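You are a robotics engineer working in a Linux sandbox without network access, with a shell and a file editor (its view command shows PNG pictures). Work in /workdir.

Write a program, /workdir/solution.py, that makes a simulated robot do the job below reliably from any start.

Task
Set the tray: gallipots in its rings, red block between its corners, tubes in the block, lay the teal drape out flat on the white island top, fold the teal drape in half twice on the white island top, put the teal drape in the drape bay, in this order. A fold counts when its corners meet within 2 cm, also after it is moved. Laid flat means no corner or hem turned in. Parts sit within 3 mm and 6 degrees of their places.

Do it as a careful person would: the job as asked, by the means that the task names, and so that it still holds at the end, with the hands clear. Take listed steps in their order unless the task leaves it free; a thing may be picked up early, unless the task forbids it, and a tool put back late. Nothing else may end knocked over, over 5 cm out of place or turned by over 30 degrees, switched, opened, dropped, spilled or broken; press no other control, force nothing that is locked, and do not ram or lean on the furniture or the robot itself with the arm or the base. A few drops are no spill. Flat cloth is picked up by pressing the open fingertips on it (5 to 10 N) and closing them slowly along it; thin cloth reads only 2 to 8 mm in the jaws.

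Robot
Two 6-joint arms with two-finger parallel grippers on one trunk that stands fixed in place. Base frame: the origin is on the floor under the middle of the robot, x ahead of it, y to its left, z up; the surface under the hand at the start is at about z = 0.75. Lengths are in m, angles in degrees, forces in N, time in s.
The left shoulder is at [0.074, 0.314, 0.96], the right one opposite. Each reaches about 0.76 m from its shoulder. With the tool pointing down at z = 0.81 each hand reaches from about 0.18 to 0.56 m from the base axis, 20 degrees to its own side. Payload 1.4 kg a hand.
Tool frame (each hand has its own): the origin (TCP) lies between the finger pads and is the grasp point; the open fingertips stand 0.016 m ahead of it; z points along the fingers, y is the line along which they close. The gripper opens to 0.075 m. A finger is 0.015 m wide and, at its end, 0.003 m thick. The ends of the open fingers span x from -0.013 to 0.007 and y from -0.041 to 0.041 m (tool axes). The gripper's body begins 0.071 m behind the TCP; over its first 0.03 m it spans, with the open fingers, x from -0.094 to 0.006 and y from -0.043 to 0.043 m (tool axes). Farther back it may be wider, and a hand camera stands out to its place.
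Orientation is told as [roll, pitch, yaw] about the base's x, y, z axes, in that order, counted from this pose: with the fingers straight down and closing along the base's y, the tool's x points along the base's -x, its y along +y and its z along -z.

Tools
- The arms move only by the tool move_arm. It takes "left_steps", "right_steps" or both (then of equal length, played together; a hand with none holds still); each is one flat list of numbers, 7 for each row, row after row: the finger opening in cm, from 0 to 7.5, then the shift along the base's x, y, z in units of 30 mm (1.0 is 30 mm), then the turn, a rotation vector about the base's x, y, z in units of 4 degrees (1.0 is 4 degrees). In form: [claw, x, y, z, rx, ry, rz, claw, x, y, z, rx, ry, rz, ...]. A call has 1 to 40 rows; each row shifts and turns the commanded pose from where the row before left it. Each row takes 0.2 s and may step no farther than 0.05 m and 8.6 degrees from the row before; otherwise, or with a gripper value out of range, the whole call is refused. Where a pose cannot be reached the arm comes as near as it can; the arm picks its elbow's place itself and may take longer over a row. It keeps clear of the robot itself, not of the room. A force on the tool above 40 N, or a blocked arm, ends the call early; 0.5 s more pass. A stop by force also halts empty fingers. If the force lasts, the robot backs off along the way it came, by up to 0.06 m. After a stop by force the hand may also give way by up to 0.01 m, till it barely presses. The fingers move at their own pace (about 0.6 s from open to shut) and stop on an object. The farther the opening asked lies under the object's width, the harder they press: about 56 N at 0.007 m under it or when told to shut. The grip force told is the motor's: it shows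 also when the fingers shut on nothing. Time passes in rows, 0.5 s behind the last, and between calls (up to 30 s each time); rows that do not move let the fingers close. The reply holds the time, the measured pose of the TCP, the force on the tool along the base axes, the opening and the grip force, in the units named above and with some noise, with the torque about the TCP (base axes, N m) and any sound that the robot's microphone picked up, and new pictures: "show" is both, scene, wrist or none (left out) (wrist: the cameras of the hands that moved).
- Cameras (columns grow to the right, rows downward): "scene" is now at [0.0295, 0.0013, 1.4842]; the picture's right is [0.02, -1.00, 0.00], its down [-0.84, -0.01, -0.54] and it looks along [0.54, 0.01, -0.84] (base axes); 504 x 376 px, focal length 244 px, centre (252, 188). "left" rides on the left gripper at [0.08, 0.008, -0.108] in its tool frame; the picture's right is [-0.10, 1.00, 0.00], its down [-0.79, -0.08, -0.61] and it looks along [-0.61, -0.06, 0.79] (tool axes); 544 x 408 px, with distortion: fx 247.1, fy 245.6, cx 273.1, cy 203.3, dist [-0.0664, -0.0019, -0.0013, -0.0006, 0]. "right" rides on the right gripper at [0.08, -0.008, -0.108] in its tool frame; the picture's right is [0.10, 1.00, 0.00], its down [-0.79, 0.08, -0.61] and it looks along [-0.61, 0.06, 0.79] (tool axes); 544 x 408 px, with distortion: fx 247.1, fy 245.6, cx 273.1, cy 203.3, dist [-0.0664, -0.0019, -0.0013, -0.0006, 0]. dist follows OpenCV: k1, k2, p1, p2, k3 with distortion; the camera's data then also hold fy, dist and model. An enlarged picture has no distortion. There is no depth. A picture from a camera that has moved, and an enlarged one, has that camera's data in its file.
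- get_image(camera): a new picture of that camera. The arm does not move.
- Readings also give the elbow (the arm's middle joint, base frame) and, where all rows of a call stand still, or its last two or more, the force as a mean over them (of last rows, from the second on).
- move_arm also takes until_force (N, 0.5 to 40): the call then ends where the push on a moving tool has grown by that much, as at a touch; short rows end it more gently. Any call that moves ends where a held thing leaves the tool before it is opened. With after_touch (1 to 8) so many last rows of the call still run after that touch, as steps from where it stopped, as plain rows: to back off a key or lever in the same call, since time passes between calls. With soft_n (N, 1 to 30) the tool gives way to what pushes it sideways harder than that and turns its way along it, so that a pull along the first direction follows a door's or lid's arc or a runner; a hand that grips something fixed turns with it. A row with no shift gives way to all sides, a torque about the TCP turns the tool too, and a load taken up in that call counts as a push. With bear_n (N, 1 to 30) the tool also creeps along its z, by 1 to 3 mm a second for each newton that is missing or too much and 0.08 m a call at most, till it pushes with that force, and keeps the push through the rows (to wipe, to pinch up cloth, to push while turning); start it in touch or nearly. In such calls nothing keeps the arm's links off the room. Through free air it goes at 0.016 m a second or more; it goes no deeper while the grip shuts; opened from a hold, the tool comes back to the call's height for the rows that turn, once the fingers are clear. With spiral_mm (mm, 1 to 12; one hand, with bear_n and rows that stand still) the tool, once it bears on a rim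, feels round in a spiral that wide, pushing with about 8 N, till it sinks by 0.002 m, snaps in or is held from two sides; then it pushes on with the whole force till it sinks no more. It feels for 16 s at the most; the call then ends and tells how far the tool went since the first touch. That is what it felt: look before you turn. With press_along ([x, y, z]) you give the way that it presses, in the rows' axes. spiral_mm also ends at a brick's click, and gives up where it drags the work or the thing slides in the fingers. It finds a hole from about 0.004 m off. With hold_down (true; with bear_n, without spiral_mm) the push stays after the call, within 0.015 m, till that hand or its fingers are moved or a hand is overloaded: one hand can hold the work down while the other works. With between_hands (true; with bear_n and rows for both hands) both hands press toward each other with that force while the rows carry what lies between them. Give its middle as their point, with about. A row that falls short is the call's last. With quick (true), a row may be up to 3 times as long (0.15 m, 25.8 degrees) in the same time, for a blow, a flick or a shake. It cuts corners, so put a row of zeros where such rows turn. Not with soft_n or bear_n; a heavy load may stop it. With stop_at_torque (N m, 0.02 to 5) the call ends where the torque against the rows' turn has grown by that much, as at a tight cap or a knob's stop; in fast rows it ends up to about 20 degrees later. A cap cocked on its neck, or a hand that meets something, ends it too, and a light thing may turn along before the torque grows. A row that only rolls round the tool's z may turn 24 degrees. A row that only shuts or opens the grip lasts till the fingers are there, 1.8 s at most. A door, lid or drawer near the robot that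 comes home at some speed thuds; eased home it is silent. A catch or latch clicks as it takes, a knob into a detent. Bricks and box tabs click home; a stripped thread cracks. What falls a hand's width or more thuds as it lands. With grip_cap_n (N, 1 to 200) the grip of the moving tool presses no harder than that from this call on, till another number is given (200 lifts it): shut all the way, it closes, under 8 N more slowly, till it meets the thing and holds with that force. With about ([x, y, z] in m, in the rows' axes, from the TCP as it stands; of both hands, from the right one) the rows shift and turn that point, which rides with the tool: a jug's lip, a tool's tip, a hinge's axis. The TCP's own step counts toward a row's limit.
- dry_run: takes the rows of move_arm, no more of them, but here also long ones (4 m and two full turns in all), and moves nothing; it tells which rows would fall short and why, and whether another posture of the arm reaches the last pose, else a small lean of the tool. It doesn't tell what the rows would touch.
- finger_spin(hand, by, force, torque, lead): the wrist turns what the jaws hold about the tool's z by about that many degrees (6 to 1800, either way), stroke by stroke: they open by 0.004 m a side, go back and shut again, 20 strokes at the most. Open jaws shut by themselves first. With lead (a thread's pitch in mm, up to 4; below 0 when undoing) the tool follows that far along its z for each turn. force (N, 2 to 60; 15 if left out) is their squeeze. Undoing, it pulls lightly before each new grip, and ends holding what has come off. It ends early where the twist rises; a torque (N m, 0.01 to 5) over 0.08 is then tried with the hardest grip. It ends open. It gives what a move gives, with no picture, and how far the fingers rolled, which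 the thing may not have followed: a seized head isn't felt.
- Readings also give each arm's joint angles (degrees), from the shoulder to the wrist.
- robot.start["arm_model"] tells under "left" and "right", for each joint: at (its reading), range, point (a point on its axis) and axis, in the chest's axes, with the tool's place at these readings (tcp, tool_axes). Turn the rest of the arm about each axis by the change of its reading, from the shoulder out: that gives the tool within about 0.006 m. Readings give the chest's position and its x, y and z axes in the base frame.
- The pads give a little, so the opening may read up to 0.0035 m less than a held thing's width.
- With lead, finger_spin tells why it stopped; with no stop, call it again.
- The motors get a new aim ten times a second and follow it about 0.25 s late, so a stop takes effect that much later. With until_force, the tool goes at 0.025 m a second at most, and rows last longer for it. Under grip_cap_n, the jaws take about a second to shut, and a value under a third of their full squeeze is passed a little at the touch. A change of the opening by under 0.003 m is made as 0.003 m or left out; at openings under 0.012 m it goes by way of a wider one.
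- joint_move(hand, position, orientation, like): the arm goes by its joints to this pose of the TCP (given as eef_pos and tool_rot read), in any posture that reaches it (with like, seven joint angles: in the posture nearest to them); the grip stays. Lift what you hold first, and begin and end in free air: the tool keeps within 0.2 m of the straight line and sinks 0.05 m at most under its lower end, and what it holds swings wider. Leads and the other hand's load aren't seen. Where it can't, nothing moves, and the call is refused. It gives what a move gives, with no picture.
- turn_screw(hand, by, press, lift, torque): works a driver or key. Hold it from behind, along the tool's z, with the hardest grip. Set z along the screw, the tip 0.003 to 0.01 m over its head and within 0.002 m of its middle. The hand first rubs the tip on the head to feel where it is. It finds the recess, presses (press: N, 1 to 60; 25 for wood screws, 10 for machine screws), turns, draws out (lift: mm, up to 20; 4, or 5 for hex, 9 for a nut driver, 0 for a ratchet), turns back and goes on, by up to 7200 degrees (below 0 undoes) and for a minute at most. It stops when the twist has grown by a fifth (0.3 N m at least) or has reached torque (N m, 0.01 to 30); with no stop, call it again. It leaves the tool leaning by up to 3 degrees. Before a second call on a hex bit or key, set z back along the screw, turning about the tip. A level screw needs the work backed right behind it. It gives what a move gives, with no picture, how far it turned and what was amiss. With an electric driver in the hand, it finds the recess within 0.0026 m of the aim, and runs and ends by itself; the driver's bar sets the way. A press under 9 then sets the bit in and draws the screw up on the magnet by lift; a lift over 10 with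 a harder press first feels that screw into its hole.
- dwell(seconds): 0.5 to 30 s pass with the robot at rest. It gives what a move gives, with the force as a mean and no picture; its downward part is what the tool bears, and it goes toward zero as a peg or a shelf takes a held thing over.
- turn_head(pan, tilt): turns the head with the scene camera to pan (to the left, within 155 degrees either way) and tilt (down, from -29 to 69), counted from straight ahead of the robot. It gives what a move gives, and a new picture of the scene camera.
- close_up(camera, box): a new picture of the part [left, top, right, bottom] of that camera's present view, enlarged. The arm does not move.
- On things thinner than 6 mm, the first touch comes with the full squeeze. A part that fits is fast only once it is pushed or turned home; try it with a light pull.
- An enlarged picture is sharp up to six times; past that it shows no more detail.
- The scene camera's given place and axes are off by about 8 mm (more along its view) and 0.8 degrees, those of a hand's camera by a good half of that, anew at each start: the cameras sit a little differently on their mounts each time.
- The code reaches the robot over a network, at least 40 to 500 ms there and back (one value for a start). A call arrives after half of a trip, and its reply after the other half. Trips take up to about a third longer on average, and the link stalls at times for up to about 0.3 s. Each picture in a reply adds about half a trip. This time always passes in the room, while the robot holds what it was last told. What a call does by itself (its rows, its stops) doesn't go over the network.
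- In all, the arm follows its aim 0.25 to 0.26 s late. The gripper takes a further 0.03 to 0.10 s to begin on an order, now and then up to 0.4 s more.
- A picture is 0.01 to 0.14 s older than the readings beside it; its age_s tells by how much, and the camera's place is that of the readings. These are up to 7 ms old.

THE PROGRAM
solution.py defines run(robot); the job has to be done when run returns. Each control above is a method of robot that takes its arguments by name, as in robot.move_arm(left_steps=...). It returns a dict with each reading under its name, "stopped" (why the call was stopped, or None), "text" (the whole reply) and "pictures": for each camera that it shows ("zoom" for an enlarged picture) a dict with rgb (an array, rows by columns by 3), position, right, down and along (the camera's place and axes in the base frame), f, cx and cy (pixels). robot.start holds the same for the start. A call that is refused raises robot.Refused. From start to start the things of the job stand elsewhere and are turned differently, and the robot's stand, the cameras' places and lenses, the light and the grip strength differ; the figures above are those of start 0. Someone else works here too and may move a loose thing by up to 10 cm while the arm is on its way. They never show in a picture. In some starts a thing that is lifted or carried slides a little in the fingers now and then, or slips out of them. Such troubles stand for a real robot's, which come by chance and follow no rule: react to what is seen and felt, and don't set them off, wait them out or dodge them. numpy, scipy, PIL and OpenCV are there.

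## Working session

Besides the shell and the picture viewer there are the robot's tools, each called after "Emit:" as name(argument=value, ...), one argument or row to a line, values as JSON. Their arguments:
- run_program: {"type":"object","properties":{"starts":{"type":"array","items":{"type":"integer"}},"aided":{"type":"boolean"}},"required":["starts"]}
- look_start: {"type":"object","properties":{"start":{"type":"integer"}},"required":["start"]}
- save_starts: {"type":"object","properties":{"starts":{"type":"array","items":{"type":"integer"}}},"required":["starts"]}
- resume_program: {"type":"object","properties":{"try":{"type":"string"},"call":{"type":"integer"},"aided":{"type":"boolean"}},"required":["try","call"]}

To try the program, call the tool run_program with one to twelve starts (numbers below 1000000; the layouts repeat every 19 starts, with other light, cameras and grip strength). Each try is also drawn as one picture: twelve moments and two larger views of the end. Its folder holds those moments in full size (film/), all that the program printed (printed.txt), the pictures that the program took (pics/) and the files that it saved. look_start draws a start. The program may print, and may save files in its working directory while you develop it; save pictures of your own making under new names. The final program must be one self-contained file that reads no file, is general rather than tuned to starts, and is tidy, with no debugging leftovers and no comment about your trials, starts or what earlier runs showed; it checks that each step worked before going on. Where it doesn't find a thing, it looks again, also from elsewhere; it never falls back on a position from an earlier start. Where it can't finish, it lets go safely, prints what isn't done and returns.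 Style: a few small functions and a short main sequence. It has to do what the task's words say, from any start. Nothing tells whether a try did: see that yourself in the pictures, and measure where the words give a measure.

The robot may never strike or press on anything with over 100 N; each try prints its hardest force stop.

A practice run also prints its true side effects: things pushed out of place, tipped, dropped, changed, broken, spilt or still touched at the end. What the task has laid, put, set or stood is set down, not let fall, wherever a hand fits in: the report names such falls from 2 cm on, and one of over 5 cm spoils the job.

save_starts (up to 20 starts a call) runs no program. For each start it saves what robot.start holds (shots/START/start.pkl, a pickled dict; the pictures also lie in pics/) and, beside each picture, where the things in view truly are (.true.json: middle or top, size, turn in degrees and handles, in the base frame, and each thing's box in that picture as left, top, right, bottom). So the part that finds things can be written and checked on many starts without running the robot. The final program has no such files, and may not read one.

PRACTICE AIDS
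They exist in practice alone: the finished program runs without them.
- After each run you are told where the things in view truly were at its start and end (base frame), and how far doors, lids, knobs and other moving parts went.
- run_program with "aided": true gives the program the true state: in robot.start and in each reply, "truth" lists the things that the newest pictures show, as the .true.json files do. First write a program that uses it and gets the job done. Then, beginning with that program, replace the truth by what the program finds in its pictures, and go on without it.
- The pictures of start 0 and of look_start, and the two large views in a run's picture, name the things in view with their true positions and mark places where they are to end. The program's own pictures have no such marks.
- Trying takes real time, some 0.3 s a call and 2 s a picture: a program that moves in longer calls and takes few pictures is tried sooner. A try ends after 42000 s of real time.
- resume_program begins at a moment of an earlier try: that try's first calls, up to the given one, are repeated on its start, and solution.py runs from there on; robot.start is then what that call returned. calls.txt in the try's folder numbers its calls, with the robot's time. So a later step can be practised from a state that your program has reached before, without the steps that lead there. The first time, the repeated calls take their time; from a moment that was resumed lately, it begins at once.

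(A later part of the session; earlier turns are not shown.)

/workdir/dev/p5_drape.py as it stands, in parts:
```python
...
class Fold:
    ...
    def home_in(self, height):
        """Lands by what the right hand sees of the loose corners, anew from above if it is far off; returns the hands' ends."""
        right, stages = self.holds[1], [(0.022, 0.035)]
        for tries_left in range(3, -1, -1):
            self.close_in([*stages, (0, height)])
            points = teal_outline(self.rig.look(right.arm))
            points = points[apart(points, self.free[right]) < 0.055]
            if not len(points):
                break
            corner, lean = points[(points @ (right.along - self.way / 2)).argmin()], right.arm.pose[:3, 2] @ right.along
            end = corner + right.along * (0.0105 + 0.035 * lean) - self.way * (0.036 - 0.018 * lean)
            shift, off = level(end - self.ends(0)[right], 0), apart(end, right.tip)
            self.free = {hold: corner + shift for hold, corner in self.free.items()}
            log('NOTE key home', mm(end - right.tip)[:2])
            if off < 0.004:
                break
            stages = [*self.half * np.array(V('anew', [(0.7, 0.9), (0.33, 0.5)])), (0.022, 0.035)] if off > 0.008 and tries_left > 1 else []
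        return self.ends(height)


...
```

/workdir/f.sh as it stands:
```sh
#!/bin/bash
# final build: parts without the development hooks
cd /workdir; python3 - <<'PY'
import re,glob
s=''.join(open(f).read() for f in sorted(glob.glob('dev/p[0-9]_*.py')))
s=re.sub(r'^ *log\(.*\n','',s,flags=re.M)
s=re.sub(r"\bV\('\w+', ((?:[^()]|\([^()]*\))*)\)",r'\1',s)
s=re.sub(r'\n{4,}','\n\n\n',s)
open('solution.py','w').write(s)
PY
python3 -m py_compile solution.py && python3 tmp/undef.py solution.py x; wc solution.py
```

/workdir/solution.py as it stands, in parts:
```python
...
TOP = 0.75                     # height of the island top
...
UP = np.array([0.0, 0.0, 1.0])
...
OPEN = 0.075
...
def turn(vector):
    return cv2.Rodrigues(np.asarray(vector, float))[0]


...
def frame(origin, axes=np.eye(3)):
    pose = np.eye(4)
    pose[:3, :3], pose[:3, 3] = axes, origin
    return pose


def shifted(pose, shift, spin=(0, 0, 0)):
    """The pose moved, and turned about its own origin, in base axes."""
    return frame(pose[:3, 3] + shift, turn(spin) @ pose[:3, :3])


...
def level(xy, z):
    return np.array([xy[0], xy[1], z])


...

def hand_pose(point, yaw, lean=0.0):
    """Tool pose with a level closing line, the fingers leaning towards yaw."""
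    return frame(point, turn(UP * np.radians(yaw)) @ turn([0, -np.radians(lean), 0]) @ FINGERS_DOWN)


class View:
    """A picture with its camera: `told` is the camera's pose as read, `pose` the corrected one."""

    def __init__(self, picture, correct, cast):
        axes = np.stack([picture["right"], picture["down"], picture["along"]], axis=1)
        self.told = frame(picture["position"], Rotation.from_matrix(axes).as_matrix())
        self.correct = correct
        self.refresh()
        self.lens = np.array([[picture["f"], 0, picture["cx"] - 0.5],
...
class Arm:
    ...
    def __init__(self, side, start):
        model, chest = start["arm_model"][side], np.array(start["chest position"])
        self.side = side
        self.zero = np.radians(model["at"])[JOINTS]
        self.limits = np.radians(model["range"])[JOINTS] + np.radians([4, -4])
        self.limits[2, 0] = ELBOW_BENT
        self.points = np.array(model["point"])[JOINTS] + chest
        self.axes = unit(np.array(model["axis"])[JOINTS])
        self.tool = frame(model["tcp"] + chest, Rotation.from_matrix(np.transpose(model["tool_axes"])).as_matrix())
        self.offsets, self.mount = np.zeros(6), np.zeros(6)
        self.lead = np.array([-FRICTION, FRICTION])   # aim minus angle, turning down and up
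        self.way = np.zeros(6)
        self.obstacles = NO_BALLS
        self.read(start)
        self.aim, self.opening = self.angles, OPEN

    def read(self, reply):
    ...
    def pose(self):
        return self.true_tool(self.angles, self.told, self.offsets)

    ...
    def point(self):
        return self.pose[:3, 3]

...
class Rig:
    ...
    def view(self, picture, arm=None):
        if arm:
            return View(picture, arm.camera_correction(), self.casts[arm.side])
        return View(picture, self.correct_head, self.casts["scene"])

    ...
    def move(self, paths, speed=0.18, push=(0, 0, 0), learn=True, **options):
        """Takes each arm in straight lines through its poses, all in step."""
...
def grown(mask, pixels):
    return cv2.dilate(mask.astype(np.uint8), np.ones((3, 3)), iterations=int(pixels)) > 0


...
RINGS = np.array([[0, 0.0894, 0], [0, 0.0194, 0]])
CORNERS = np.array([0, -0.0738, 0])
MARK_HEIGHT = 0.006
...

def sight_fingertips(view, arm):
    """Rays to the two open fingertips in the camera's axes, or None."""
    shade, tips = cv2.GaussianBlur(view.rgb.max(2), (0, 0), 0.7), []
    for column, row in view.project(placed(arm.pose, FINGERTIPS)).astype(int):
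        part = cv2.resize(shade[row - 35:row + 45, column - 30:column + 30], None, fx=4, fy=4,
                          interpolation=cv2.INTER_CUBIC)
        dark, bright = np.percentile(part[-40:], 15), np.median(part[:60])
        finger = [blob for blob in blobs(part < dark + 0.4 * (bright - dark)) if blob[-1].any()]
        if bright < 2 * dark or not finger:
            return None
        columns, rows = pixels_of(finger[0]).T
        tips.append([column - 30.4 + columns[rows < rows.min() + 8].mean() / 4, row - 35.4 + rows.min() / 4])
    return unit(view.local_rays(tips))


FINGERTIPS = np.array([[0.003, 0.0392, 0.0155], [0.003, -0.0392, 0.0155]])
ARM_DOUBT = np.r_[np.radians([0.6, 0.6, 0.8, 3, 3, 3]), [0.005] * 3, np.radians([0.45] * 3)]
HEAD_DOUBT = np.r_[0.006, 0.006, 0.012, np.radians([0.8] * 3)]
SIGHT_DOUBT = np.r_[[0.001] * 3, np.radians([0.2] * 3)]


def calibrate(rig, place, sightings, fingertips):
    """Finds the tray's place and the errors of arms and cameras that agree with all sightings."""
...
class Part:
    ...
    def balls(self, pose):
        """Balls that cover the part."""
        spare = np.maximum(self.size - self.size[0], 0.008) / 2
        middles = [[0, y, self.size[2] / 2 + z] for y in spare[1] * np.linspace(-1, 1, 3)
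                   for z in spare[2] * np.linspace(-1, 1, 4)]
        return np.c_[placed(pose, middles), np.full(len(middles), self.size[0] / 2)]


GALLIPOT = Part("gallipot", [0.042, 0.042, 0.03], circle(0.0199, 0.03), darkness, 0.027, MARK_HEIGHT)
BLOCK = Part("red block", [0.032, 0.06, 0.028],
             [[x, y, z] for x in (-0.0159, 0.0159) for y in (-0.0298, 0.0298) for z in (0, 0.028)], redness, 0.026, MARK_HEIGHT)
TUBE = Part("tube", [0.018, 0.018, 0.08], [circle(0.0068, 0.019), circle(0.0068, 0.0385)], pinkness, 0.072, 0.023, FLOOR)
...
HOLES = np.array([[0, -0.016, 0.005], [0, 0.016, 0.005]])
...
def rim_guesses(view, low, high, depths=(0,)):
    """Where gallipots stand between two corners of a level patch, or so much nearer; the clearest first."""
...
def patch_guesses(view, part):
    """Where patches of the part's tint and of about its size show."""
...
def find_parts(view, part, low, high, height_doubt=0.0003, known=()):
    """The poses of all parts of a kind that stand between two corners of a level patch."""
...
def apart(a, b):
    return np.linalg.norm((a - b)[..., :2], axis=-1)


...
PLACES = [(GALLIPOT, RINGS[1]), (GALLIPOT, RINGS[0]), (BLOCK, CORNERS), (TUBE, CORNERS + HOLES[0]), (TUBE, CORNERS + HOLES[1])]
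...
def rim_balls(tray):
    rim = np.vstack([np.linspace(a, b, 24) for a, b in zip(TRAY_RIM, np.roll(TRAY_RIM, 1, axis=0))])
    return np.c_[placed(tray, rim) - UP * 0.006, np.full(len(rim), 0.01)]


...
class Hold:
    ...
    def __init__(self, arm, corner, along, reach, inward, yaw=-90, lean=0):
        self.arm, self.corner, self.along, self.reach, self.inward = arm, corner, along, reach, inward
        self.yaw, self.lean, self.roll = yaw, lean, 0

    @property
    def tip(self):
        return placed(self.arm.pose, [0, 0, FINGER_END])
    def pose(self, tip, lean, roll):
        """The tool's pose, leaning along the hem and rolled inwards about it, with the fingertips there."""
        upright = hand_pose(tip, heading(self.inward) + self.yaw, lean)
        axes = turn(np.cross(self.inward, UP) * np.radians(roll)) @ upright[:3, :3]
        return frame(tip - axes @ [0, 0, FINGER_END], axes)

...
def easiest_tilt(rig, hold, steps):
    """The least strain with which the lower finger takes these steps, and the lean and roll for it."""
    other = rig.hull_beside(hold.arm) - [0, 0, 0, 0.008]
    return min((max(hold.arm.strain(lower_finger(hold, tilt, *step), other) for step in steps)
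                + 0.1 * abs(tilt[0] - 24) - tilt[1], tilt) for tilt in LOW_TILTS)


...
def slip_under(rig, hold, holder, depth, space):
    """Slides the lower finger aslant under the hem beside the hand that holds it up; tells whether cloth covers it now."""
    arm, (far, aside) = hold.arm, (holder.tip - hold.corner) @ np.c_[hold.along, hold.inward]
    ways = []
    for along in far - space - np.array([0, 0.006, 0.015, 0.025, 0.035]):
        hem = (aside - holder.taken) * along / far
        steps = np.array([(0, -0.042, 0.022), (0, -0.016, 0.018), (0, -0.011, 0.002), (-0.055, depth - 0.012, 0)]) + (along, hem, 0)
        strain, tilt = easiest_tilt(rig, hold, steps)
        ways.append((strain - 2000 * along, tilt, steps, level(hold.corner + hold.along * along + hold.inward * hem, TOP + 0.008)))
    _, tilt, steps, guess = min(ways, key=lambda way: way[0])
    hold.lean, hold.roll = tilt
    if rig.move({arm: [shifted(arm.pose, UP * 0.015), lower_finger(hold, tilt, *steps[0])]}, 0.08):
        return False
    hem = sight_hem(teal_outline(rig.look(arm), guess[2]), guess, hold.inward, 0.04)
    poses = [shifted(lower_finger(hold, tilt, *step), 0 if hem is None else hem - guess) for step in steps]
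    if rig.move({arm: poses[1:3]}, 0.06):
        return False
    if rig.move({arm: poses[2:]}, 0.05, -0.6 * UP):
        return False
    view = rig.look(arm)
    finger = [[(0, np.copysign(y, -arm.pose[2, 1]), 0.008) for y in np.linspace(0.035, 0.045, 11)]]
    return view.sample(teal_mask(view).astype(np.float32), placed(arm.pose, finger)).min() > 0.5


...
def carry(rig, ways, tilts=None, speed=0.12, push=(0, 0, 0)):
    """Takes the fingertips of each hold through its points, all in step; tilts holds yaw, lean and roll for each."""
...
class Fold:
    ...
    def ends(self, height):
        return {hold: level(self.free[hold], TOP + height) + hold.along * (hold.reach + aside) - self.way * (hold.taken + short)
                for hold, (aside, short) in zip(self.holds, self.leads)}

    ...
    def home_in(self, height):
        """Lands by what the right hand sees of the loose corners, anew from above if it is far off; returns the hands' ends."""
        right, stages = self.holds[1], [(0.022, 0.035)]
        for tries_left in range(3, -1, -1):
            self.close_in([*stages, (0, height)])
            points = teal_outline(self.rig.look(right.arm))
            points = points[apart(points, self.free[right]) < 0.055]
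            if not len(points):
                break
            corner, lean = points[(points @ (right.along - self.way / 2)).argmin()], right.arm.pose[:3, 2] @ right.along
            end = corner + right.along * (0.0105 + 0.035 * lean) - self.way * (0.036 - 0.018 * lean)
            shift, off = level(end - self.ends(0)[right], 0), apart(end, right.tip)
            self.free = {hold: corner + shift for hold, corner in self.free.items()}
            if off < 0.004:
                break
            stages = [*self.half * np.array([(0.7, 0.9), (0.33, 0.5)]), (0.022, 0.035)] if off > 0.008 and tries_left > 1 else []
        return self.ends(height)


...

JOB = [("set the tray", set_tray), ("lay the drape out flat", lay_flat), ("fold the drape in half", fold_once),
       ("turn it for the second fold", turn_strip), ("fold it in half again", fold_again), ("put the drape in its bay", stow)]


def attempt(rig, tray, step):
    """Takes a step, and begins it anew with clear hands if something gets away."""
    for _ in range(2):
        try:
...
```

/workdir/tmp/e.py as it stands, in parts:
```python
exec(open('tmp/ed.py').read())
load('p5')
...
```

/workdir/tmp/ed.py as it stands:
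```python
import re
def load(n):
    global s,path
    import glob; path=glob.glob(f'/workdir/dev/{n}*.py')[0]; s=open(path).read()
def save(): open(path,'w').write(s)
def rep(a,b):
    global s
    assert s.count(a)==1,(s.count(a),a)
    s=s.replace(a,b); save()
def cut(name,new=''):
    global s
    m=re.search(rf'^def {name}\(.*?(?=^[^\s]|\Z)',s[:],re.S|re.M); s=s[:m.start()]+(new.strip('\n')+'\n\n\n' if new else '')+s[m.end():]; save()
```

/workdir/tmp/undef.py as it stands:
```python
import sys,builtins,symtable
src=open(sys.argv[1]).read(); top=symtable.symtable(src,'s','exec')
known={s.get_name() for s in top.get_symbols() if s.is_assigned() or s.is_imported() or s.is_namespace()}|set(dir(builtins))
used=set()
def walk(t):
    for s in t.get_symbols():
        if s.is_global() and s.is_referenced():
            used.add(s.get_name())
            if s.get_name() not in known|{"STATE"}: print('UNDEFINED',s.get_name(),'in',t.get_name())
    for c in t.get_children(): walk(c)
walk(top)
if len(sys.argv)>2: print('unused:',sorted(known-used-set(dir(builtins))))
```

```bash
cd /workdir && sed -n 791,1260p solution.py
```

```text
    skip = footless & (shape[:, 2] < shape[:, 2].max())
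    tints = {view: part.tint(view) for view in views}
    pixel = {view: np.linalg.norm(placed(pose, shape.mean(0)) - view.origin) / view.lens[0, 0] for view in views}

    def moved(change):
        return pose @ frame(UP * part.grip_at + change[:3], turn(change[3:])) @ frame(-UP * part.grip_at)

    def misses(view, change):
        corners, _, normals = hull_sides(view.project(placed(moved(change), shape)))
        return (edges[view] @ normals.T - (corners * normals).sum(1)).max(1) * pixel[view]

    def costs(change):
        return np.concatenate([scale * np.arctan(misses(view, change) / scale) / (pixel[view] + 0.0005)
                               for view in views] + [change / doubts])
    for reach in (0.008, 0.004, 0.002, 0.0012):
        edges = {view: edges_round(view, tints[view], view.project(placed(moved(change), shape)), reach / pixel[view], skip,
                                   part is GALLIPOT) for view in views}
        if min(map(len, edges.values())) < 30:
            return None
        scale = max(reach / 3, *pixel.values())
        change = least_squares(costs, change, x_scale=doubts, max_nfev=15).x
    spare = [np.sum(np.abs(misses(view, change)) < max(0.0004, pixel[view])) - 40 - 15000 * pixel[view] for view in views]
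    return moved(change) if min(spare) > 0 else None


def rim_votes(view, grid):
    """How well a gallipot's rim, with something dark inside, shows round each point of a millimetre grid."""
    blur = max(0.5, 0.0004 * view.lens[0, 0] / np.linalg.norm(view.origin - grid[0, 0]))
    red, _, blue = (view.sample(colour, grid) for colour in colours(view, blur))
    shade, votes, dark = np.log(red + 20), [], []
    slope = cv2.Sobel(shade, -1, 0, 1) + 1j * cv2.Sobel(shade, -1, 1, 0)
    edges = slope ** 2 / (np.abs(slope) ** 2 + 0.25) * ~grown(np.abs(blue - red) > 0.3 * (blue + red + 20), 2)
    for way in circle(1, 0, 32)[:, :2]:
        inner, rim, outer = (-np.round(way * radius).astype(int) for radius in (16, 20, 25))
        votes.append(cv2.GaussianBlur(np.roll((edges / complex(*way) ** 2).real, rim, (0, 1)), (0, 0), 1.2))
        dark.append(np.clip((np.roll(shade, outer, (0, 1)) - np.roll(shade, inner, (0, 1))) / 0.3, -1, 1))
    return (np.mean(votes, 0) - np.std(votes, 0) / 2 + np.mean(dark, 0) / 15) * view.shows(view.project(grid))


def rim_guesses(view, low, high, depths=(0,)):
    """Where gallipots stand between two corners of a level patch, or so much nearer; the clearest first."""
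    grid = grid_of(*map(np.arange, low[:2], high[:2], [0.001] * 2), FLOOR + GALLIPOT.size[2])
    sight, found, poses = unit(view.origin - grid.mean((0, 1))), [], []
    for depth in depths:
        votes = rim_votes(view, grid + sight * depth)
        peaks = (votes >= cv2.dilate(votes, np.ones((31, 31)))) & (votes > 0.13)
        found += zip(-votes[peaks], (grid[peaks] + sight * depth - UP * GALLIPOT.size[2]).tolist())
    for _, point in sorted(found):
        poses += [frame(point)] * all(apart(pose[:3, 3], point) > 0.035 for pose in poses)
    return poses


def patch_guesses(view, part):
    """Where patches of the part's tint and of about its size show."""
    for blob in blobs(part.tint(view) > 0.25, 12):
        points = view.on_level(pixels_of(blob), part.foot + part.shape[:, 2].mean())
        middle, sides, angle = cv2.minAreaRect(flat_points(points))
        if 0.5 < min(sides) / np.ptp(part.shape[:, 0]) < 2.5:
            yaw = wrapped(angle + 90 * (sides[0] > sides[1]), 180) if part is BLOCK else 0
            yield frame(level(middle, part.foot), turn(UP * np.radians(yaw)))


def find_parts(view, part, low, high, height_doubt=0.0003, known=()):
    """The poses of all parts of a kind that stand between two corners of a level patch."""
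    guesses = rim_guesses(view, low - 0.03, high + 0.03, (-0.01, 0, 0.01)) if part is GALLIPOT else patch_guesses(view, part)
    tilt = 0.04 if part is GALLIPOT else 1e-3
    doubts = [0.01, 0.01, height_doubt, tilt, tilt, 0.3 if part is BLOCK else 1e-3]
    poses = (fit_part([view], part, guess, doubts) for guess in (*known, *guesses)
             if np.all((low[:2] < guess[:2, 3]) & (guess[:2, 3] < high[:2])))
    return [pose for pose in poses if pose is not None]


def around(point, radius):
    return point + radius * np.vstack([np.eye(3), -np.eye(3)])


def apart(a, b):
    return np.linalg.norm((a - b)[..., :2], axis=-1)


def nearest(poses, point):
    return min(poses, key=lambda pose: apart(pose[:3, 3], point), default=None)


def upright(point, yaw):
    return frame(point, turn(UP * np.radians(yaw)))


def survey_parts(rig, tray):
    """The poses of the parts on and beside the tray, kind by kind, as the head sees them."""
    low, high = tray[:3, 3] - [0.13, 0.15, 0], tray[:3, 3] + [0.48, 0.3, 0]
    view = rig.zoom([low, high, level([low[0], high[1]], TOP + 0.06), level([high[0], low[1]], TOP)])
    return {GALLIPOT: rim_guesses(view, low, high)[:len(RINGS)]} | {part: find_parts(view, part, low, high) for part in (BLOCK, TUBE)}


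def sight_hole(view, tray, hole):
    """The tray's frame, shifted across the line of sight so that this hole lies where it shows."""
    for part, place, doubt in ((BLOCK, CORNERS, 0.004), (HOLE, hole + UP * TUBE.sunk, 0.0007)):
        seen = fit_part([view], part, tray @ frame(place), [doubt] * 3 + [0.001, 0.001, 0.02], True)
        if seen is not None:
            sight = unit(seen[:3, 3] - view.origin)
            tray = shifted(tray, np.cross(sight, np.cross(seen[:3, 3] - placed(tray, place), sight)))
    return tray


# ---------------------------------------------------------------- setting the parts

PLACES = [(GALLIPOT, RINGS[1]), (GALLIPOT, RINGS[0]), (BLOCK, CORNERS), (TUBE, CORNERS + HOLES[0]), (TUBE, CORNERS + HOLES[1])]
ASIDE = np.array([0.06, 0.2, TOP - FLOOR])
FINGER = [[-0.002, 0.012], [-0.008, 0], [0.003, 0], [-0.02, -0.02], [-0.006, -0.02], [0.008, -0.02],
          [-0.038, -0.045], [-0.02, -0.045], [0, -0.045], [0.018, -0.045]]


def rim_balls(tray):
    rim = np.vstack([np.linspace(a, b, 24) for a, b in zip(TRAY_RIM, np.roll(TRAY_RIM, 1, axis=0))])
    return np.c_[placed(tray, rim) - UP * 0.006, np.full(len(rim), 0.01)]


def finger_balls(hand, opening):
    points = [[x, side * (opening / 2 + 0.001), z] for x, z in FINGER for side in (-1, 1)]
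    return np.c_[placed(hand, points), np.full(len(points), 0.005)]


def backed(hand, distance):
    return shifted(hand, unit(UP - hand[:3, 2]) * distance)


def easiest(arm, options):
    """The first of some lists of poses that the arm takes at ease, else the least awkward one."""
    best = (np.inf, None)
    for poses in options:
        strain = max(arm.strain(pose) for pose in poses)
        if strain == 0:
            return poses
        best = min(best, (strain, poses), key=lambda found: found[0])
    if best[1] is None:
        raise Failed(f"a place is out of the {arm.side} arm's reach")
    return best[1]


def choose_part(rig, tray, step):
    """Where the part for this step stands; all else on the table becomes an obstacle."""
    part, place = PLACES[step]
    for _ in head_views(rig):
        found = survey_parts(rig, tray)
        done = [kind.balls(tray @ frame(spot)) for kind, spot in PLACES[:step]]
        loose = [pose for pose in found[part]
                 if all(kind is not part or apart(pose[:3, 3], placed(tray, spot)) > 0.02 for kind, spot in PLACES[:step])]
        chosen = nearest(loose, placed(tray, place))
        if chosen is not None:
            others = [kind.balls(pose) for kind in found for pose in found[kind] if apart(pose[:3, 3], chosen[:3, 3]) > 0.02]
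            rig.left.obstacles = np.vstack([rim_balls(tray), *done, *others])
            return chosen
    raise Failed(f"no {part.name} was found standing free")


def choose_grasp(arm, part, pose):
    """The handiest pose of the hand round a part that leaves the fingers room."""
    point = placed(pose, UP * part.grip_at)
    yaws = arm.bearing(point) + np.array([0, -25, 25, -50, 50, -75, 75])
    if part is BLOCK:
        yaws = [wrapped(heading(pose[:3, 0]), 180)]
    hands = (hand_pose(point, yaw, lean) for yaw in yaws for lean in np.arange(0, 51, 2.5 if part is BLOCK else 5))
    return easiest(arm, ([hand, shifted(hand, UP * 0.04), backed(hand, 0.09)] for hand in hands
                         if ball_gap(finger_balls(hand, arm.opening), arm.obstacles) > -0.005 * (part is BLOCK)))[0]


def check_held(arm, part):
    if abs(arm.width - part.size[1]) > 0.005:
        raise Slipped(f"the {part.name} is not in the fingers")


def take(rig, arm, part, pose):
    """Closes in on a part, looking at it again and again, and lifts it; returns its pose in the hand."""
    arm.opening = min(OPEN, part.size[1] + 0.02)
    hand = choose_grasp(arm, part, pose)
    rig.travel({arm: backed(hand, 0.09)})
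    for back in (0.035, 0, None):
        view = rig.zoom(around(placed(pose, part.shape.mean(0)), 0.05), arm)
        doubt = 0.03 if back else 0.012
        seen = nearest(find_parts(view, part, pose[:3, 3] - doubt, pose[:3, 3] + doubt, 0.01, [pose] * (not back)), pose[:3, 3])
        if seen is None:
            raise Slipped(f"the {part.name} is not where it was seen")
        twist = wrapped(heading(seen[:3, 1]) - heading(hand[:3, 1]), 180) if part is BLOCK else 0
        hand = frame(placed(seen, UP * part.grip_at), turn(UP * np.radians(twist)) @ hand[:3, :3])
        pose = upright(seen[:3, 3], heading(hand[:3, 1]) - 90)
        if back is not None:
            if rig.move({arm: [backed(hand, back)]}, speed=0.06):
                raise Slipped(f"the hand met something on its way to the {part.name}")
            rig.settle({arm: backed(hand, back)}, 0.002, 2)
    held = np.linalg.inv(arm.pose) @ pose
    held[1, 3] = 0
    rig.grip([arm], 0, grip_cap_n=20)
    check_held(arm, part)
    rig.move({arm: [shifted(hand, UP * (0.042 if part is TUBE else 0.03))]}, speed=0.05)
    check_held(arm, part)
    return held


def bring(rig, arm, part, held, tray, place):
    """Carries the part over its place, no higher than need be; returns how it is to be turned on the tray."""
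    spins = {GALLIPOT: (0, -25, -50, -90), BLOCK: (0, 180), TUBE: (-50, -70, -90)}[part]
    hand = np.linalg.inv(held)
    end, = easiest(arm, ([tray @ upright(place, spin) @ hand] for spin in spins))
    start = arm.pose
    for height in TOP + np.array([0.03, 0.05, 0.07, 0.1]):
        way = np.linspace(level((start @ held)[:3, 3], height), level(placed(tray, place), height), 40)
        below = apart(way[:, None], arm.obstacles[:, :3]).min(0) < part.size[1] / 2 + arm.obstacles[:, 3] + 0.008
        if np.max(arm.obstacles[below, 2:].sum(1), initial=0) < height - 0.004:
            break
    over = shifted(end, UP * max(height - (end @ held)[2, 3], part.sunk + (0.03 if part is TUBE else 0.02)))
    rig.move({arm: [backed(start, max(0, height - (start @ held)[2, 3])), over]}, speed=0.12)
    check_held(arm, part)
    return heading((np.linalg.inv(tray) @ end @ held)[:3, 0])


def set_aside(rig, arm, part, held, tray):
    """Sets a part down beside the tray, where it can be taken anew with an upright hand."""
    spin = bring(rig, arm, part, held, tray, ASIDE)
    rig.move({arm: [tray @ upright(ASIDE, spin) @ np.linalg.inv(held)]}, speed=0.04)
    raise Slipped(f"the {part.name} was held at too great a slant for its place")


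def watch(rig, part, pose, tray, goal, doubts, footless):
    """The poses of a part, or None, and of the tray, as the left hand sees them; both hands look at a tube."""
    points, views = np.vstack([around(placed(at, UP * 0.02), 0.055) for at in (pose, tray @ goal)]), []
    for arm in rig.arms if part is TUBE else [rig.left]:
        view = rig.zoom(points, arm)
        if part is TUBE:
            seen = sight_hole(view, tray, goal[:3, 3])
        else:
            whole = rig.look(arm)
            marks = sight_marks(whole, tray, 0.01)
            seen = whole.pose @ np.linalg.inv(marks[0]) if marks else tray
        tray = seen if arm is rig.left else tray
        view.pose = tray @ np.linalg.inv(seen) @ view.pose
        views.append(view)
    seen = fit_part(views, part, pose, doubts, footless)
    if seen is None and part is TUBE:
        seen = fit_part(views[1:], part, pose, doubts, footless)
    return seen, tray


def levers_of(arm, point):
    """How a point that rides with the hand moves as base, shoulder and elbow turn."""
    joints, axes, _ = arm.chain(arm.angles + arm.offsets)
    return np.cross(axes, point - joints)[:3].T


def line_up(rig, arm, foot, mouth, play):
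    """Sets base and elbow so that the shoulder alone takes a point in the hand to a mouth just below it.

    Slow joints go in jerks, so this is done by trial; returns the number of trials. A blocked hand backs off.
    """
    way = np.sign(arm.way[:3])
    for count in range(80):
        point = placed(arm.pose, foot)
        levers, above = levers_of(arm, point), point[2] - mouth[2]
        short = np.linalg.solve(levers, mouth - point)
        aside = np.linalg.norm(levers - np.outer(levers[:, 1], levers[2] / levers[2, 1]), axis=0)
        step = np.clip(short * 0.7, -0.006, 0.006) * (np.abs(short) * aside > play)
        step[1] = (np.sign(0.011 - above) + np.sign(0.002 - above)) * 0.0006 / levers[2, 1]
        if not (step.any() or way.any()) or arm.width < 0.005:
            break
        if np.abs(arm.aim - arm.angles)[:3].max() > 0.033:
            rig.move({arm: [shifted(arm.pose, UP * 0.012)]}, speed=0.05, learn=False)
            break
        rig.play({arm: [arm.aim + np.r_[step + (np.sign(step) - way) * FRICTION[:3] / 2, 0, 0, 0]]})
        way, arm.way = np.sign(step), np.zeros(6)
    return count


def sink(rig, arm, foot, ends):
    """Takes a point in the hand through these places with the wrist at rest; returns how far it fell short."""
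    point, aim, aims = placed(arm.pose, foot), arm.aim, []
    levers = levers_of(arm, point)
    for run in np.diff([point, *ends], axis=0):
        count = 1 + int(np.linalg.norm(run) / 0.004)
        step = np.r_[np.linalg.solve(levers, run) / count, 0, 0, 0]
        way = np.sign(step) * (np.abs(step) > 0.002)
        aim, arm.way = aim + (way - arm.way) * FRICTION / 2, way
        aims += [aim + step * (index + 1) for index in range(count)]
        aim = aims[-1]
    rig.play({arm: aims})
    return (placed(arm.pose, foot) - ends[-1])[2]


def put(rig, arm, part, held, tray, goal):
    """Lowers the held part into its place, looking at both on the way; begins anew if it catches on the rim."""
    for _ in range(8):
        for looks in range(6):
            seen, tray = watch(rig, part, arm.pose @ held, tray, goal, [0.004, 0.002, 0.004, 0.02, 0.05, 0.02], part is TUBE)
            held = held if seen is None else np.linalg.inv(arm.pose) @ seen
            mouth, foot = placed(tray @ goal, UP * part.sunk), held[:3, 3]
            arc = levers_of(arm, mouth)[:, 1] / levers_of(arm, mouth)[2, 1]
            if not looks:
                over = upright(mouth + arc * 0.013, heading((tray @ goal)[:3, 0]))
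                rig.move({arm: [over @ np.linalg.inv(held)]}, speed=0.05)
            trials = line_up(rig, arm, foot, mouth, 0.0004 + 0.0001 * looks if part is TUBE and looks else 0.001)
            check_held(arm, part)
            if looks and (not trials or part is not TUBE):
                break
        point, depth = placed(arm.pose, foot), min(part.sunk, 0.008)
        if sink(rig, arm, foot, [point - arc * (point[2] - mouth[2] + 0.0015), mouth - UP * depth]) < depth / 2:
            sink(rig, arm, foot, [mouth - UP * (part.sunk - 0.001)])
            return tray
        rig.move({arm: [shifted(arm.pose, UP * 0.022)]}, speed=0.05, learn=False)
    raise Failed(f"the {part.name} does not go into its place")


def stands_in_hole(rig, arm, tray, goal):
    """Whether this hand sees a tube's tint straight over the hole."""
    view = rig.zoom(around(placed(tray @ goal, UP * 0.02), 0.055), arm)
    axis = placed(sight_hole(view, tray, goal[:3, 3]) @ goal, [np.outer(np.linspace(0.028, 0.036, 5), UP)])
    return np.median(view.sample(pinkness(view), axis)) > 0.18


def sits(rig, arm, part, tray, goal):
    """Lets go of the part, and tells whether it stands in its place; one that leans on the rim is nudged in."""
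    hand, top = arm.pose, frame(UP * part.size[2])
    for _ in range(4):
        rig.grip([arm], min(OPEN, part.size[1] + 0.012))
        rig.move({arm: [shifted(hand, UP * 0.035)]}, speed=0.05, learn=False)
        if part is TUBE:
            return all(stands_in_hole(rig, eye, tray, goal) for eye in rig.arms)
        pose, tray = watch(rig, part, tray @ goal, tray, goal, [0.004, 0.004, 0.0002, 0.1, 0.1, 0.1], True)
        off = np.ones(6) if pose is None else gap(tray @ goal @ top, pose @ top)
        if np.linalg.norm(off[:2]) < 0.002 and np.linalg.norm(off[3:]) < 0.085:
            return True
        if np.linalg.norm(off[:2]) > 0.008:
            break
        rig.move({arm: [hand]}, speed=0.05, learn=False)
        rig.grip([arm], 0)
        rig.move({arm: [shifted(arm.pose, unit(level(off, 0)) * 0.004)]}, speed=0.02, learn=False)
    return False


def withdraw(rig, arm):
    """Opens the fingers and takes the hand up and back to its resting place."""
    if arm.opening == 0:
        rig.grip([arm], min(OPEN, arm.width + 0.014))
    rise = max(0, TOP + 0.125 - arm.point[2])
    pose = backed(arm.pose, rise)
    if not arm.solve(pose, arm.angles)[1]:
        pose = shifted(arm.pose, unit(UP - toward(arm.bearing(arm.point))) * rise)
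    rig.move({arm: [pose]}, speed=0.12)
    rig.travel({arm: rest_pose(arm)})


def set_part(rig, tray, step):
    part, place = PLACES[step]
    arm = rig.left
    for _ in range(6):
        try:
            pose = choose_part(rig, tray, step)
            if part is TUBE:
                rig.travel({rig.right: hand_pose(placed(tray, place) + UP * 0.16 - toward(50) * 0.19, 50, 17)})
            held = take(rig, arm, part, pose)
            if part is BLOCK and not arm.reaches(tray @ frame(place) @ np.linalg.inv(held)):
                set_aside(rig, arm, part, held, tray)
            goal = upright(place, bring(rig, arm, part, held, tray, place))
            seated = sits(rig, arm, part, put(rig, arm, part, held, tray, goal), goal)
        except Slipped:
            seated = False
        for hand in rig.arms if part is TUBE else [arm]:
            withdraw(rig, hand)
        if seated:
            return
    raise Failed(f"a {part.name} would not sit in its place")


def set_tray(rig, tray):
    for step in range(len(PLACES)):
        set_part(rig, tray, step)
    for arm in rig.arms:
        arm.obstacles = np.vstack([rim_balls(tray), *(part.balls(tray @ frame(place)) for part, place in PLACES)]) + [0, 0, 0, 0.003]
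    rig.grip([rig.left], OPEN, grip_cap_n=200)


# ---------------------------------------------------------------- seeing the drape

CLOTH = TOP + 0.002                 # height of the drape's hems
DRAPE = np.array([0.412, 0.353])    # its length and width
FLAT = np.array([0.415, 0.353])     # the sides of its outline as it lies open
STRIP = np.array([0.362, 0.199])    # the same once it is folded and turned


def teal_mask(view):
    """The drape's pixels, with those that its sheen makes pale."""
    red, green, blue = colours(view)
    hue, strength = (blue < 1.12 * green) & (blue > red), (green - red - 4) / (green + red + 1)
    _, labels = cv2.connectedComponents((hue & (strength > 0.075)).astype(np.uint8))
    sure = np.bincount(labels[hue & (strength > 0.22)], minlength=labels.max() + 1)
    return (sure > np.maximum(20, 0.02 * np.bincount(labels.ravel())))[labels] & (labels > 0)


def teal_outline(view, z=CLOTH):
    """Points along the drape's outline, where it shows against something light."""
    mask = teal_mask(view)
    if mask.sum() < 100:
        return np.zeros((0, 3))
    pixels = outline(view, mask, view.rgb[..., 0])
    lightest = cv2.dilate(colours(view)[0], np.ones((17, 17)))[tuple(np.round(pixels).astype(int).T[::-1])]
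    return view.on_level(pixels[lightest > 1.3 * np.median(view.rgb[..., 0][mask]) + 15], z)


def flat_points(points):
    return np.asarray(points, np.float32)[:, :2].copy()


def picture_drape(rig):
    """An enlarged picture of the drape from the head, and the drape's outline in it."""
    for view in head_views(rig):
        patches = [view.on_level(pixels_of(blob), CLOTH) for blob in blobs(teal_mask(view), 300)]
        patch = next((patch for patch in patches if np.linalg.norm(patch.mean(0)[:2]) < 0.85), None)
        if patch is not None and view.shows(view.project(patch)).all():
            hull = cv2.convexHull(flat_points(patch))
            close = rig.zoom(np.vstack([patch + [0.03, 0.03, 0], patch - [0.03, 0.03, 0]]))
            points = teal_outline(close)
            points = points[[cv2.pointPolygonTest(hull, point, True) > -0.015 for point in flat_points(points)]]
            if len(points) > 100:
                return close, points
    raise Failed("the drape was not found")


def survey_drape(rig):
    return picture_drape(rig)[1]


def near_hem(points):
    """The left and right ends of the widest side that faces the robot and is about straight."""
    hull = cv2.approxPolyDP(cv2.convexHull(flat_points(points)), 0.005, True)[:, 0]
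    hull = np.c_[hull, np.full(len(hull), CLOTH)]
    sides = [(a, b) for a in hull for b in hull
             if a[1] > b[1] and ((a - hull) @ np.cross(unit(a - b), UP)).max() < 0.022]
    return max(sides, key=lambda side: side[0][1] - side[1][1])


def four_corners(points):
    """The corners of an outline: near left, near right, far right and far left."""
    yaw = wrapped(cv2.minAreaRect(flat_points(points))[2], 90)
    return np.array([points[(points @ toward(yaw + angle)).argmax()] for angle in (135, 225, 315, 45)])


def side_lengths(corners):
    return np.linalg.norm(corners - np.roll(corners, -1, axis=0), axis=1)


def sight_corner(points, guess, along, inward, doubt):
    """The corner of an outline, near the guess, from which its sides run these two ways; or None."""
    near = points[np.linalg.norm((points - guess)[:, :2], axis=1) < doubt + 0.015]
    if not len(near):
        return None
    tip = corner = near[(near @ (along + inward)).argmin()]
    for way, across in ((along, inward), (inward, along)):
        run, aside = (points - tip) @ way, (points - tip) @ across
        aside = aside[(np.abs(run - 0.02) < 0.011) & (np.abs(aside + 0.4 * run) < run)]
        if len(aside) < 3:
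            return None
        corner = corner + across * np.median(aside)
    return corner if apart(corner, guess) < doubt else None


def sight_hem(points, guess, inward, doubt=0.03):
    """The point of an outline that lies straight in or out from the guess; or None."""
    depth, aside = (points - guess) @ inward, (points - guess) @ np.cross(UP, inward)
    depth = depth[(np.abs(aside) < 0.025) & (np.abs(depth) < doubt)]
    return guess + inward * np.median(depth) if len(depth) >= 6 else None
```

```bash
cd /workdir && grep -n "hidden" dev/*.py | head; grep -n "def teal_outline\|def flat_points" dev/p*.py; awk 'length>124{print FILENAME":"FNR": "length}' solution.py | wc -l; awk 'length>124{print FNR": "$0}' solution.py
```

```text
dev/p2_calib.py:118:def sight_marks(view, tray, doubt=0.06, hidden=None):
dev/p2_calib.py:121:    if hidden is not None:
dev/p2_calib.py:122:        pixels = pixels[~hidden[tuple(np.round(pixels).astype(int).T[::-1])]]
dev/p4_drape_sight.py:20:def teal_outline(view, z=CLOTH):
dev/p4_drape_sight.py:30:def flat_points(points):
20
606:     if np.percentile(np.abs(fit.fun), 70) > blur or np.linalg.norm(fit.x[3:]) > 0.17 + doubt or abs(fit.x[2]) > 0.02 + doubt:
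733:     return 3.5 * cv2.GaussianBlur(np.maximum(tint, 0) * ~grown(tint > 0.33, max(2, round(0.0012 * view.lens[0, 0] / 0.17))), (0, 0), 0.8)
753:              [[x, y, z] for x in (-0.0159, 0.0159) for y in (-0.0298, 0.0298) for z in (0, 0.028)], redness, 0.026, MARK_HEIGHT)
855:     guesses = rim_guesses(view, low - 0.03, high + 0.03, (-0.01, 0, 0.01)) if part is GALLIPOT else patch_guesses(view, part)
883:     return {GALLIPOT: rim_guesses(view, low, high)[:len(RINGS)]} | {part: find_parts(view, part, low, high) for part in (BLOCK, TUBE)}
898: PLACES = [(GALLIPOT, RINGS[1]), (GALLIPOT, RINGS[0]), (BLOCK, CORNERS), (TUBE, CORNERS + HOLES[0]), (TUBE, CORNERS + HOLES[1])]
941:             others = [kind.balls(pose) for kind in found for pose in found[kind] if apart(pose[:3, 3], chosen[:3, 3]) > 0.02]
971:         seen = nearest(find_parts(view, part, pose[:3, 3] - doubt, pose[:3, 3] + doubt, 0.01, [pose] * (not back)), pose[:3, 3])
1082:             seen, tray = watch(rig, part, arm.pose @ held, tray, goal, [0.004, 0.002, 0.004, 0.02, 0.05, 0.02], part is TUBE)
1166:         arm.obstacles = np.vstack([rim_balls(tray), *(part.balls(tray @ frame(place)) for part, place in PLACES)]) + [0, 0, 0, 0.003]
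1444:         steps = np.array([(0, -0.042, 0.022), (0, -0.016, 0.018), (0, -0.011, 0.002), (-0.055, depth - 0.012, 0)]) + (along, hem, 0)
1446:         ways.append((strain - 2000 * along, tilt, steps, level(hold.corner + hold.along * along + hold.inward * hem, TOP + 0.008)))
1481:     """Takes a corner by its faces, while the other hand holds the hem up so high and so far from where the finger enters."""
1602:     carry(rig, {hold: end + path for hold, end in ends.items()}, [(-90, 0, roll) for roll in (75, 75, 75, 70, 45, 36)], speed=0.23)
1669:         return {hold: level(self.free[hold], TOP + height) + hold.along * (hold.reach + aside) - self.way * (hold.taken + short)
1693:         """Lands by what the right hand sees of the loose corners, anew from above if it is far off; returns the hands' ends."""
1707:             stages = [*self.half * np.array([(0.7, 0.9), (0.33, 0.5)]), (0.022, 0.035)] if off > 0.008 and tries_left > 1 else []
1796:     carry(rig, {left: [raised(left, height) for height in (0.02, 0.035, 0.046)]}, [(-55, 42, 0), (-72, 48, 0), (-90, 60, -12)], 0.1)
1858:         rig.move({arm: [shifted(arm.pose, UP * min(0, TOP + 0.028 - arm.point[2]))] for arm in holding}, 0.06, until_force=15)
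1873:        ("turn it for the second fold", turn_strip), ("fold it in half again", fold_again), ("put the drape in its bay", stow)]
```

```bash
cd /workdir && mkdir -p tmp/bak32 && cp dev/p[1-6]*.py tmp/bak32/ && grep -n "^PLACES\|^BLOCK\|^FINGERTIPS" dev/p*.py && python3 - <<'E'
exec(open('tmp/ed.py').read())
load('p3')
for f in ('around','apart','nearest','upright','circle'): cut(f)
rep("""    return 3.5 * cv2.GaussianBlur(np.maximum(tint, 0) * ~grown(tint > 0.33, max(2, round(0.0012 * view.lens[0, 0] / 0.17))), (0, 0), 0.8)
""","""    red = grown(tint > 0.33, max(2, round(0.0012 * view.lens[0, 0] / 0.17)))
    return 3.5 * cv2.GaussianBlur(np.maximum(tint, 0) * ~red, (0, 0), 0.8)
""")
rep("for z in (0, 0.028)], redness, 0.026, MARK_HEIGHT)","for z in (0, 0.028)],\n             redness, 0.026, MARK_HEIGHT)")
rep("""    guesses = rim_guesses(view, low - 0.03, high + 0.03, (-0.01, 0, 0.01)) if part is GALLIPOT else patch_guesses(view, part)
    tilt = 0.04 if part is GALLIPOT else 1e-3
""","""    if part is GALLIPOT:
        guesses, tilt = rim_guesses(view, low - 0.03, high + 0.03, (-0.01, 0, 0.01)), 0.04
    else:
        guesses, tilt = patch_guesses(view, part), 1e-3
""")
rep("""    return {GALLIPOT: rim_guesses(view, low, high)[:len(RINGS)]} | {part: find_parts(view, part, low, high) for part in (BLOCK, TUBE)}
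""","""    return {GALLIPOT: rim_guesses(view, low, high)[:len(RINGS)],
            BLOCK: find_parts(view, BLOCK, low, high), TUBE: find_parts(view, TUBE, low, high)}
""")
rep("(BLOCK, CORNERS), (TUBE, CORNERS + HOLES[0])","(BLOCK, CORNERS),\n          (TUBE, CORNERS + HOLES[0])")
rep("for pose in found[kind] if apart(","for pose in found[kind]\n                      if apart(")
rep("""        doubt = 0.03 if back else 0.012
        seen = nearest(find_parts(view, part, pose[:3, 3] - doubt, pose[:3, 3] + doubt, 0.01, [pose] * (not back)), pose[:3, 3])
""","""        foot, doubt = pose[:3, 3], 0.03 if back else 0.012
        seen = nearest(find_parts(view, part, foot - doubt, foot + doubt, 0.01, [] if back else [pose]), foot)
""")
rep('''    for _ in range(8):
        for looks in range(6):
''','''    doubts = [0.004, 0.002, 0.004, 0.02, 0.05, 0.02]
    for _ in range(8):
        for looks in range(6):
''')
rep("goal, [0.004, 0.002, 0.004, 0.02, 0.05, 0.02], part is TUBE)","goal, doubts, part is TUBE)")
rep("""    for arm in rig.arms:
        arm.obstacles = np.vstack([rim_balls(tray), *(part.balls(tray @ frame(place)) for part, place in PLACES)]) + [0, 0, 0, 0.003]
""","""    parts = [part.balls(tray @ frame(place)) for part, place in PLACES]
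    for arm in rig.arms:
        arm.obstacles = np.vstack([rim_balls(tray), *parts]) + [0, 0, 0, 0.003]
""")
load('p4'); cut('flat_points')
load('p2')
rep("doubt=0.06, hidden=None):","doubt=0.06):")
rep("""    if hidden is not None:
        pixels = pixels[~hidden[tuple(np.round(pixels).astype(int).T[::-1])]]
""","")
rep("""    if np.percentile(np.abs(fit.fun), 70) > blur or np.linalg.norm(fit.x[3:]) > 0.17 + doubt or abs(fit.x[2]) > 0.02 + doubt:
""","""    far_fetched = np.linalg.norm(fit.x[3:]) > 0.17 + doubt or abs(fit.x[2]) > 0.02 + doubt
    if far_fetched or np.percentile(np.abs(fit.fun), 70) > blur:
""")
C="""FINGERTIPS = np.array([[0.003, 0.0392, 0.0155], [0.003, -0.0392, 0.0155]])
ARM_DOUBT = np.r_[np.radians([0.6, 0.6, 0.8, 3, 3, 3]), [0.005] * 3, np.radians([0.45] * 3)]
HEAD_DOUBT = np.r_[0.006, 0.006, 0.012, np.radians([0.8] * 3)]
SIGHT_DOUBT = np.r_[[0.001] * 3, np.radians([0.2] * 3)]


"""
rep(C,"")
rep("def sight_fingertips(","# ---------------------------------------------------------------- learning how cameras and hands really stand\n\n"+C+"def sight_fingertips(")
load('p1')
rep('''def hand_pose(point, yaw, lean=0.0):''','''def apart(a, b):
    return np.linalg.norm((a - b)[..., :2], axis=-1)


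def nearest(poses, point):
    return min(poses, key=lambda pose: apart(pose[:3, 3], point), default=None)


def around(point, radius):
    return point + radius * np.vstack([np.eye(3), -np.eye(3)])


def circle(radius, z, count=36):
    angles = np.linspace(0, 2 * np.pi, count, endpoint=False)
    return np.c_[radius * np.cos(angles), radius * np.sin(angles), np.full(count, z)]


def flat_points(points):
    return np.asarray(points, np.float32)[:, :2].copy()


def upright(point, yaw):
    return frame(point, turn(UP * np.radians(yaw)))


def hand_pose(point, yaw, lean=0.0):''')
rep("class View:","# ---------------------------------------------------------------- pictures\n\nclass View:")
rep("self.aim, self.opening = self.angles, OPEN","self.aim, self.goal, self.opening = self.angles, self.angles, OPEN")
load('p5')
rep("""        self.yaw, self.lean, self.roll = yaw, lean, 0
""","""        self.yaw, self.lean, self.roll = yaw, lean, 0
        self.hem = self.start = corner    # the place as sighted, and where the fingers shut
        self.taken = 0                    # how far inside the hem they hold
""")
rep("""        steps = np.array([(0, -0.042, 0.022), (0, -0.016, 0.018), (0, -0.011, 0.002), (-0.055, depth - 0.012, 0)]) + (along, hem, 0)
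        strain, tilt = easiest_tilt(rig, hold, steps)
        ways.append((strain - 2000 * along, tilt, steps, level(hold.corner + hold.along * along + hold.inward * hem, TOP + 0.008)))
""","""        steps, entry = stroke + (along, hem, 0), hold.corner + hold.along * along + hold.inward * hem
        strain, tilt = easiest_tilt(rig, hold, steps)
        ways.append((strain - 2000 * along, tilt, steps, level(entry, TOP + 0.008)))
""")
rep("    ways = []\n","    stroke, ways = np.array([(0, -0.042, 0.022), (0, -0.016, 0.018), (0, -0.011, 0.002), (-0.055, depth - 0.012, 0)]), []\n")
rep("Takes a corner by its faces, while the other hand holds the hem up so high and so far from where the finger enters.","Takes a corner by its faces; the other hand holds the hem up so high, and so far from where the finger enters.")
rep("""    carry(rig, {hold: end + path for hold, end in ends.items()}, [(-90, 0, roll) for roll in (75, 75, 75, 70, 45, 36)], speed=0.23)
""","""    tilts = [(-90, 0, roll) for roll in (75, 75, 75, 70, 45, 36)]
    carry(rig, {hold: end + path for hold, end in ends.items()}, tilts, speed=0.23)
""")
rep("""        return {hold: level(self.free[hold], TOP + height) + hold.along * (hold.reach + aside) - self.way * (hold.taken + short)
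                for hold""","""        return {hold: level(self.free[hold], TOP + height)
                + hold.along * (hold.reach + aside) - self.way * (hold.taken + short)
                for hold""")
rep("Lands by what the right hand sees of the loose corners, anew from above if it is far off; returns the hands' ends.","Lands by the right hand's sight of the loose corners, anew from above if far off; returns the hands' ends.")
rep("""            stages = [*self.half * np.array(V('anew', [(0.7, 0.9), (0.33, 0.5)])), (0.022, 0.035)] if off > 0.008 and tries_left > 1 else []
""","""            stages = descent if off > 0.008 and tries_left > 1 else []
""")
rep("""        right, stages = self.holds[1], [(0.022, 0.035)]
""","""        descent = [*self.half * np.array([(0.7, 0.9), (0.33, 0.5)]), (0.022, 0.035)]
        right, stages = self.holds[1], descent[-1:]
""")
rep("(0.02, 0.035, 0.046)]}, [(-55","(0.02, 0.035, 0.046)]},\n          [(-55")
load('p6')
rep("""        rig.move({arm: [shifted(arm.pose, UP * min(0, TOP + 0.028 - arm.point[2]))] for arm in holding}, 0.06, until_force=15)
""","""        ends = {arm: [shifted(arm.pose, UP * min(0, TOP + 0.028 - arm.point[2]))] for arm in holding}
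        rig.move(ends, 0.06, until_force=15)
""")
rep("""JOB = [("set the tray", set_tray), ("lay the drape out flat", lay_flat), ("fold the drape in half", fold_once),
       ("turn it for the second fold", turn_strip), ("fold it in half again", fold_again), ("put the drape in its bay", stow)]
""","""JOB = [("set the tray", set_tray),
       ("lay the drape out flat", lay_flat),
       ("fold the drape in half", fold_once),
       ("turn it for the second fold", turn_strip),
       ("fold it in half again", fold_again),
       ("put the drape in its bay", stow)]
""")
E
./f.sh; awk 'length>122{print FNR": "$0}' solution.py; grep -n "log\|V(\|TRUTH\|BOX\|print" solution.py; python3 -m pyflakes solution.py 2>&1 | head
```

```text
dev/p2_calib.py:169:FINGERTIPS = np.array([[0.003, 0.0392, 0.0155], [0.003, -0.0392, 0.0155]])
dev/p3_parts.py:40:BLOCK = Part("red block", [0.032, 0.06, 0.028],
dev/p3_parts.py:187:PLACES = [(GALLIPOT, RINGS[1]), (GALLIPOT, RINGS[0]), (BLOCK, CORNERS), (TUBE, CORNERS + HOLES[0]), (TUBE, CORNERS + HOLES[1])]
unused: ['run']
 1918 11708 93707 solution.py
622:     for start in sorted((np.array([x, y, 0, 0, 0, yaw * doubt]) for x in shifts for y in shifts for yaw in (-1.2, 0, 1.2)),
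831:         edges = {view: edges_round(view, tints[view], view.project(placed(moved(change), shape)), reach / pixel[view], skip,
951:                  if all(kind is not part or apart(pose[:3, 3], placed(tray, spot)) > 0.02 for kind, spot in PLACES[:step])]
1453:     """Slides the lower finger aslant under the hem beside the hand that holds it up; tells whether cloth covers it now."""
1504:         carry(rig, {hold: hold.tip + np.array([[0, 0.005], [0.045, 0.01], [0.045, 0.07]]) @ [-hold.inward, UP]}, speed=0.06)
1658:     """Two held corners on their way to the free ones; the fingers let go so far aside and short of these as leads tell."""
1690:         carry(self.rig, {hold: end + np.array(stages) @ [-self.way, UP] for hold, end in self.ends(0).items()}, tilts, 0.09)
1743:     carry(rig, {hold: level(hold.tip, CLOTH) + np.array([[0, 0.007], [0.02, 0.009], [0.02, 0.05]]) @ [way, UP]}, speed=0.05)
1759:             flip_hem(rig, corners[3] + np.cross(way, UP) * np.clip(aside, 0.025, DRAPE[1] - 0.025) - way * back, way, clear)
572:    return cv2.morphologyEx((maybe & grown(sure, max(3, view.lens[0, 0] / 60))).astype(np.uint8),
746:    return -np.log(np.max(colours(view), axis=0) + 30) / 2
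845:    shade, votes, dark = np.log(red + 20), [], []
1292:    shade = cv2.blur(np.log(view.sample(colours(view)[1], grid) + 10), (7, 1))
1918:        print(f"Stopped because {trouble}. Not done: {', '.join(name for name, _ in to_do)}.")
python3.13: No module named pyflakes
```

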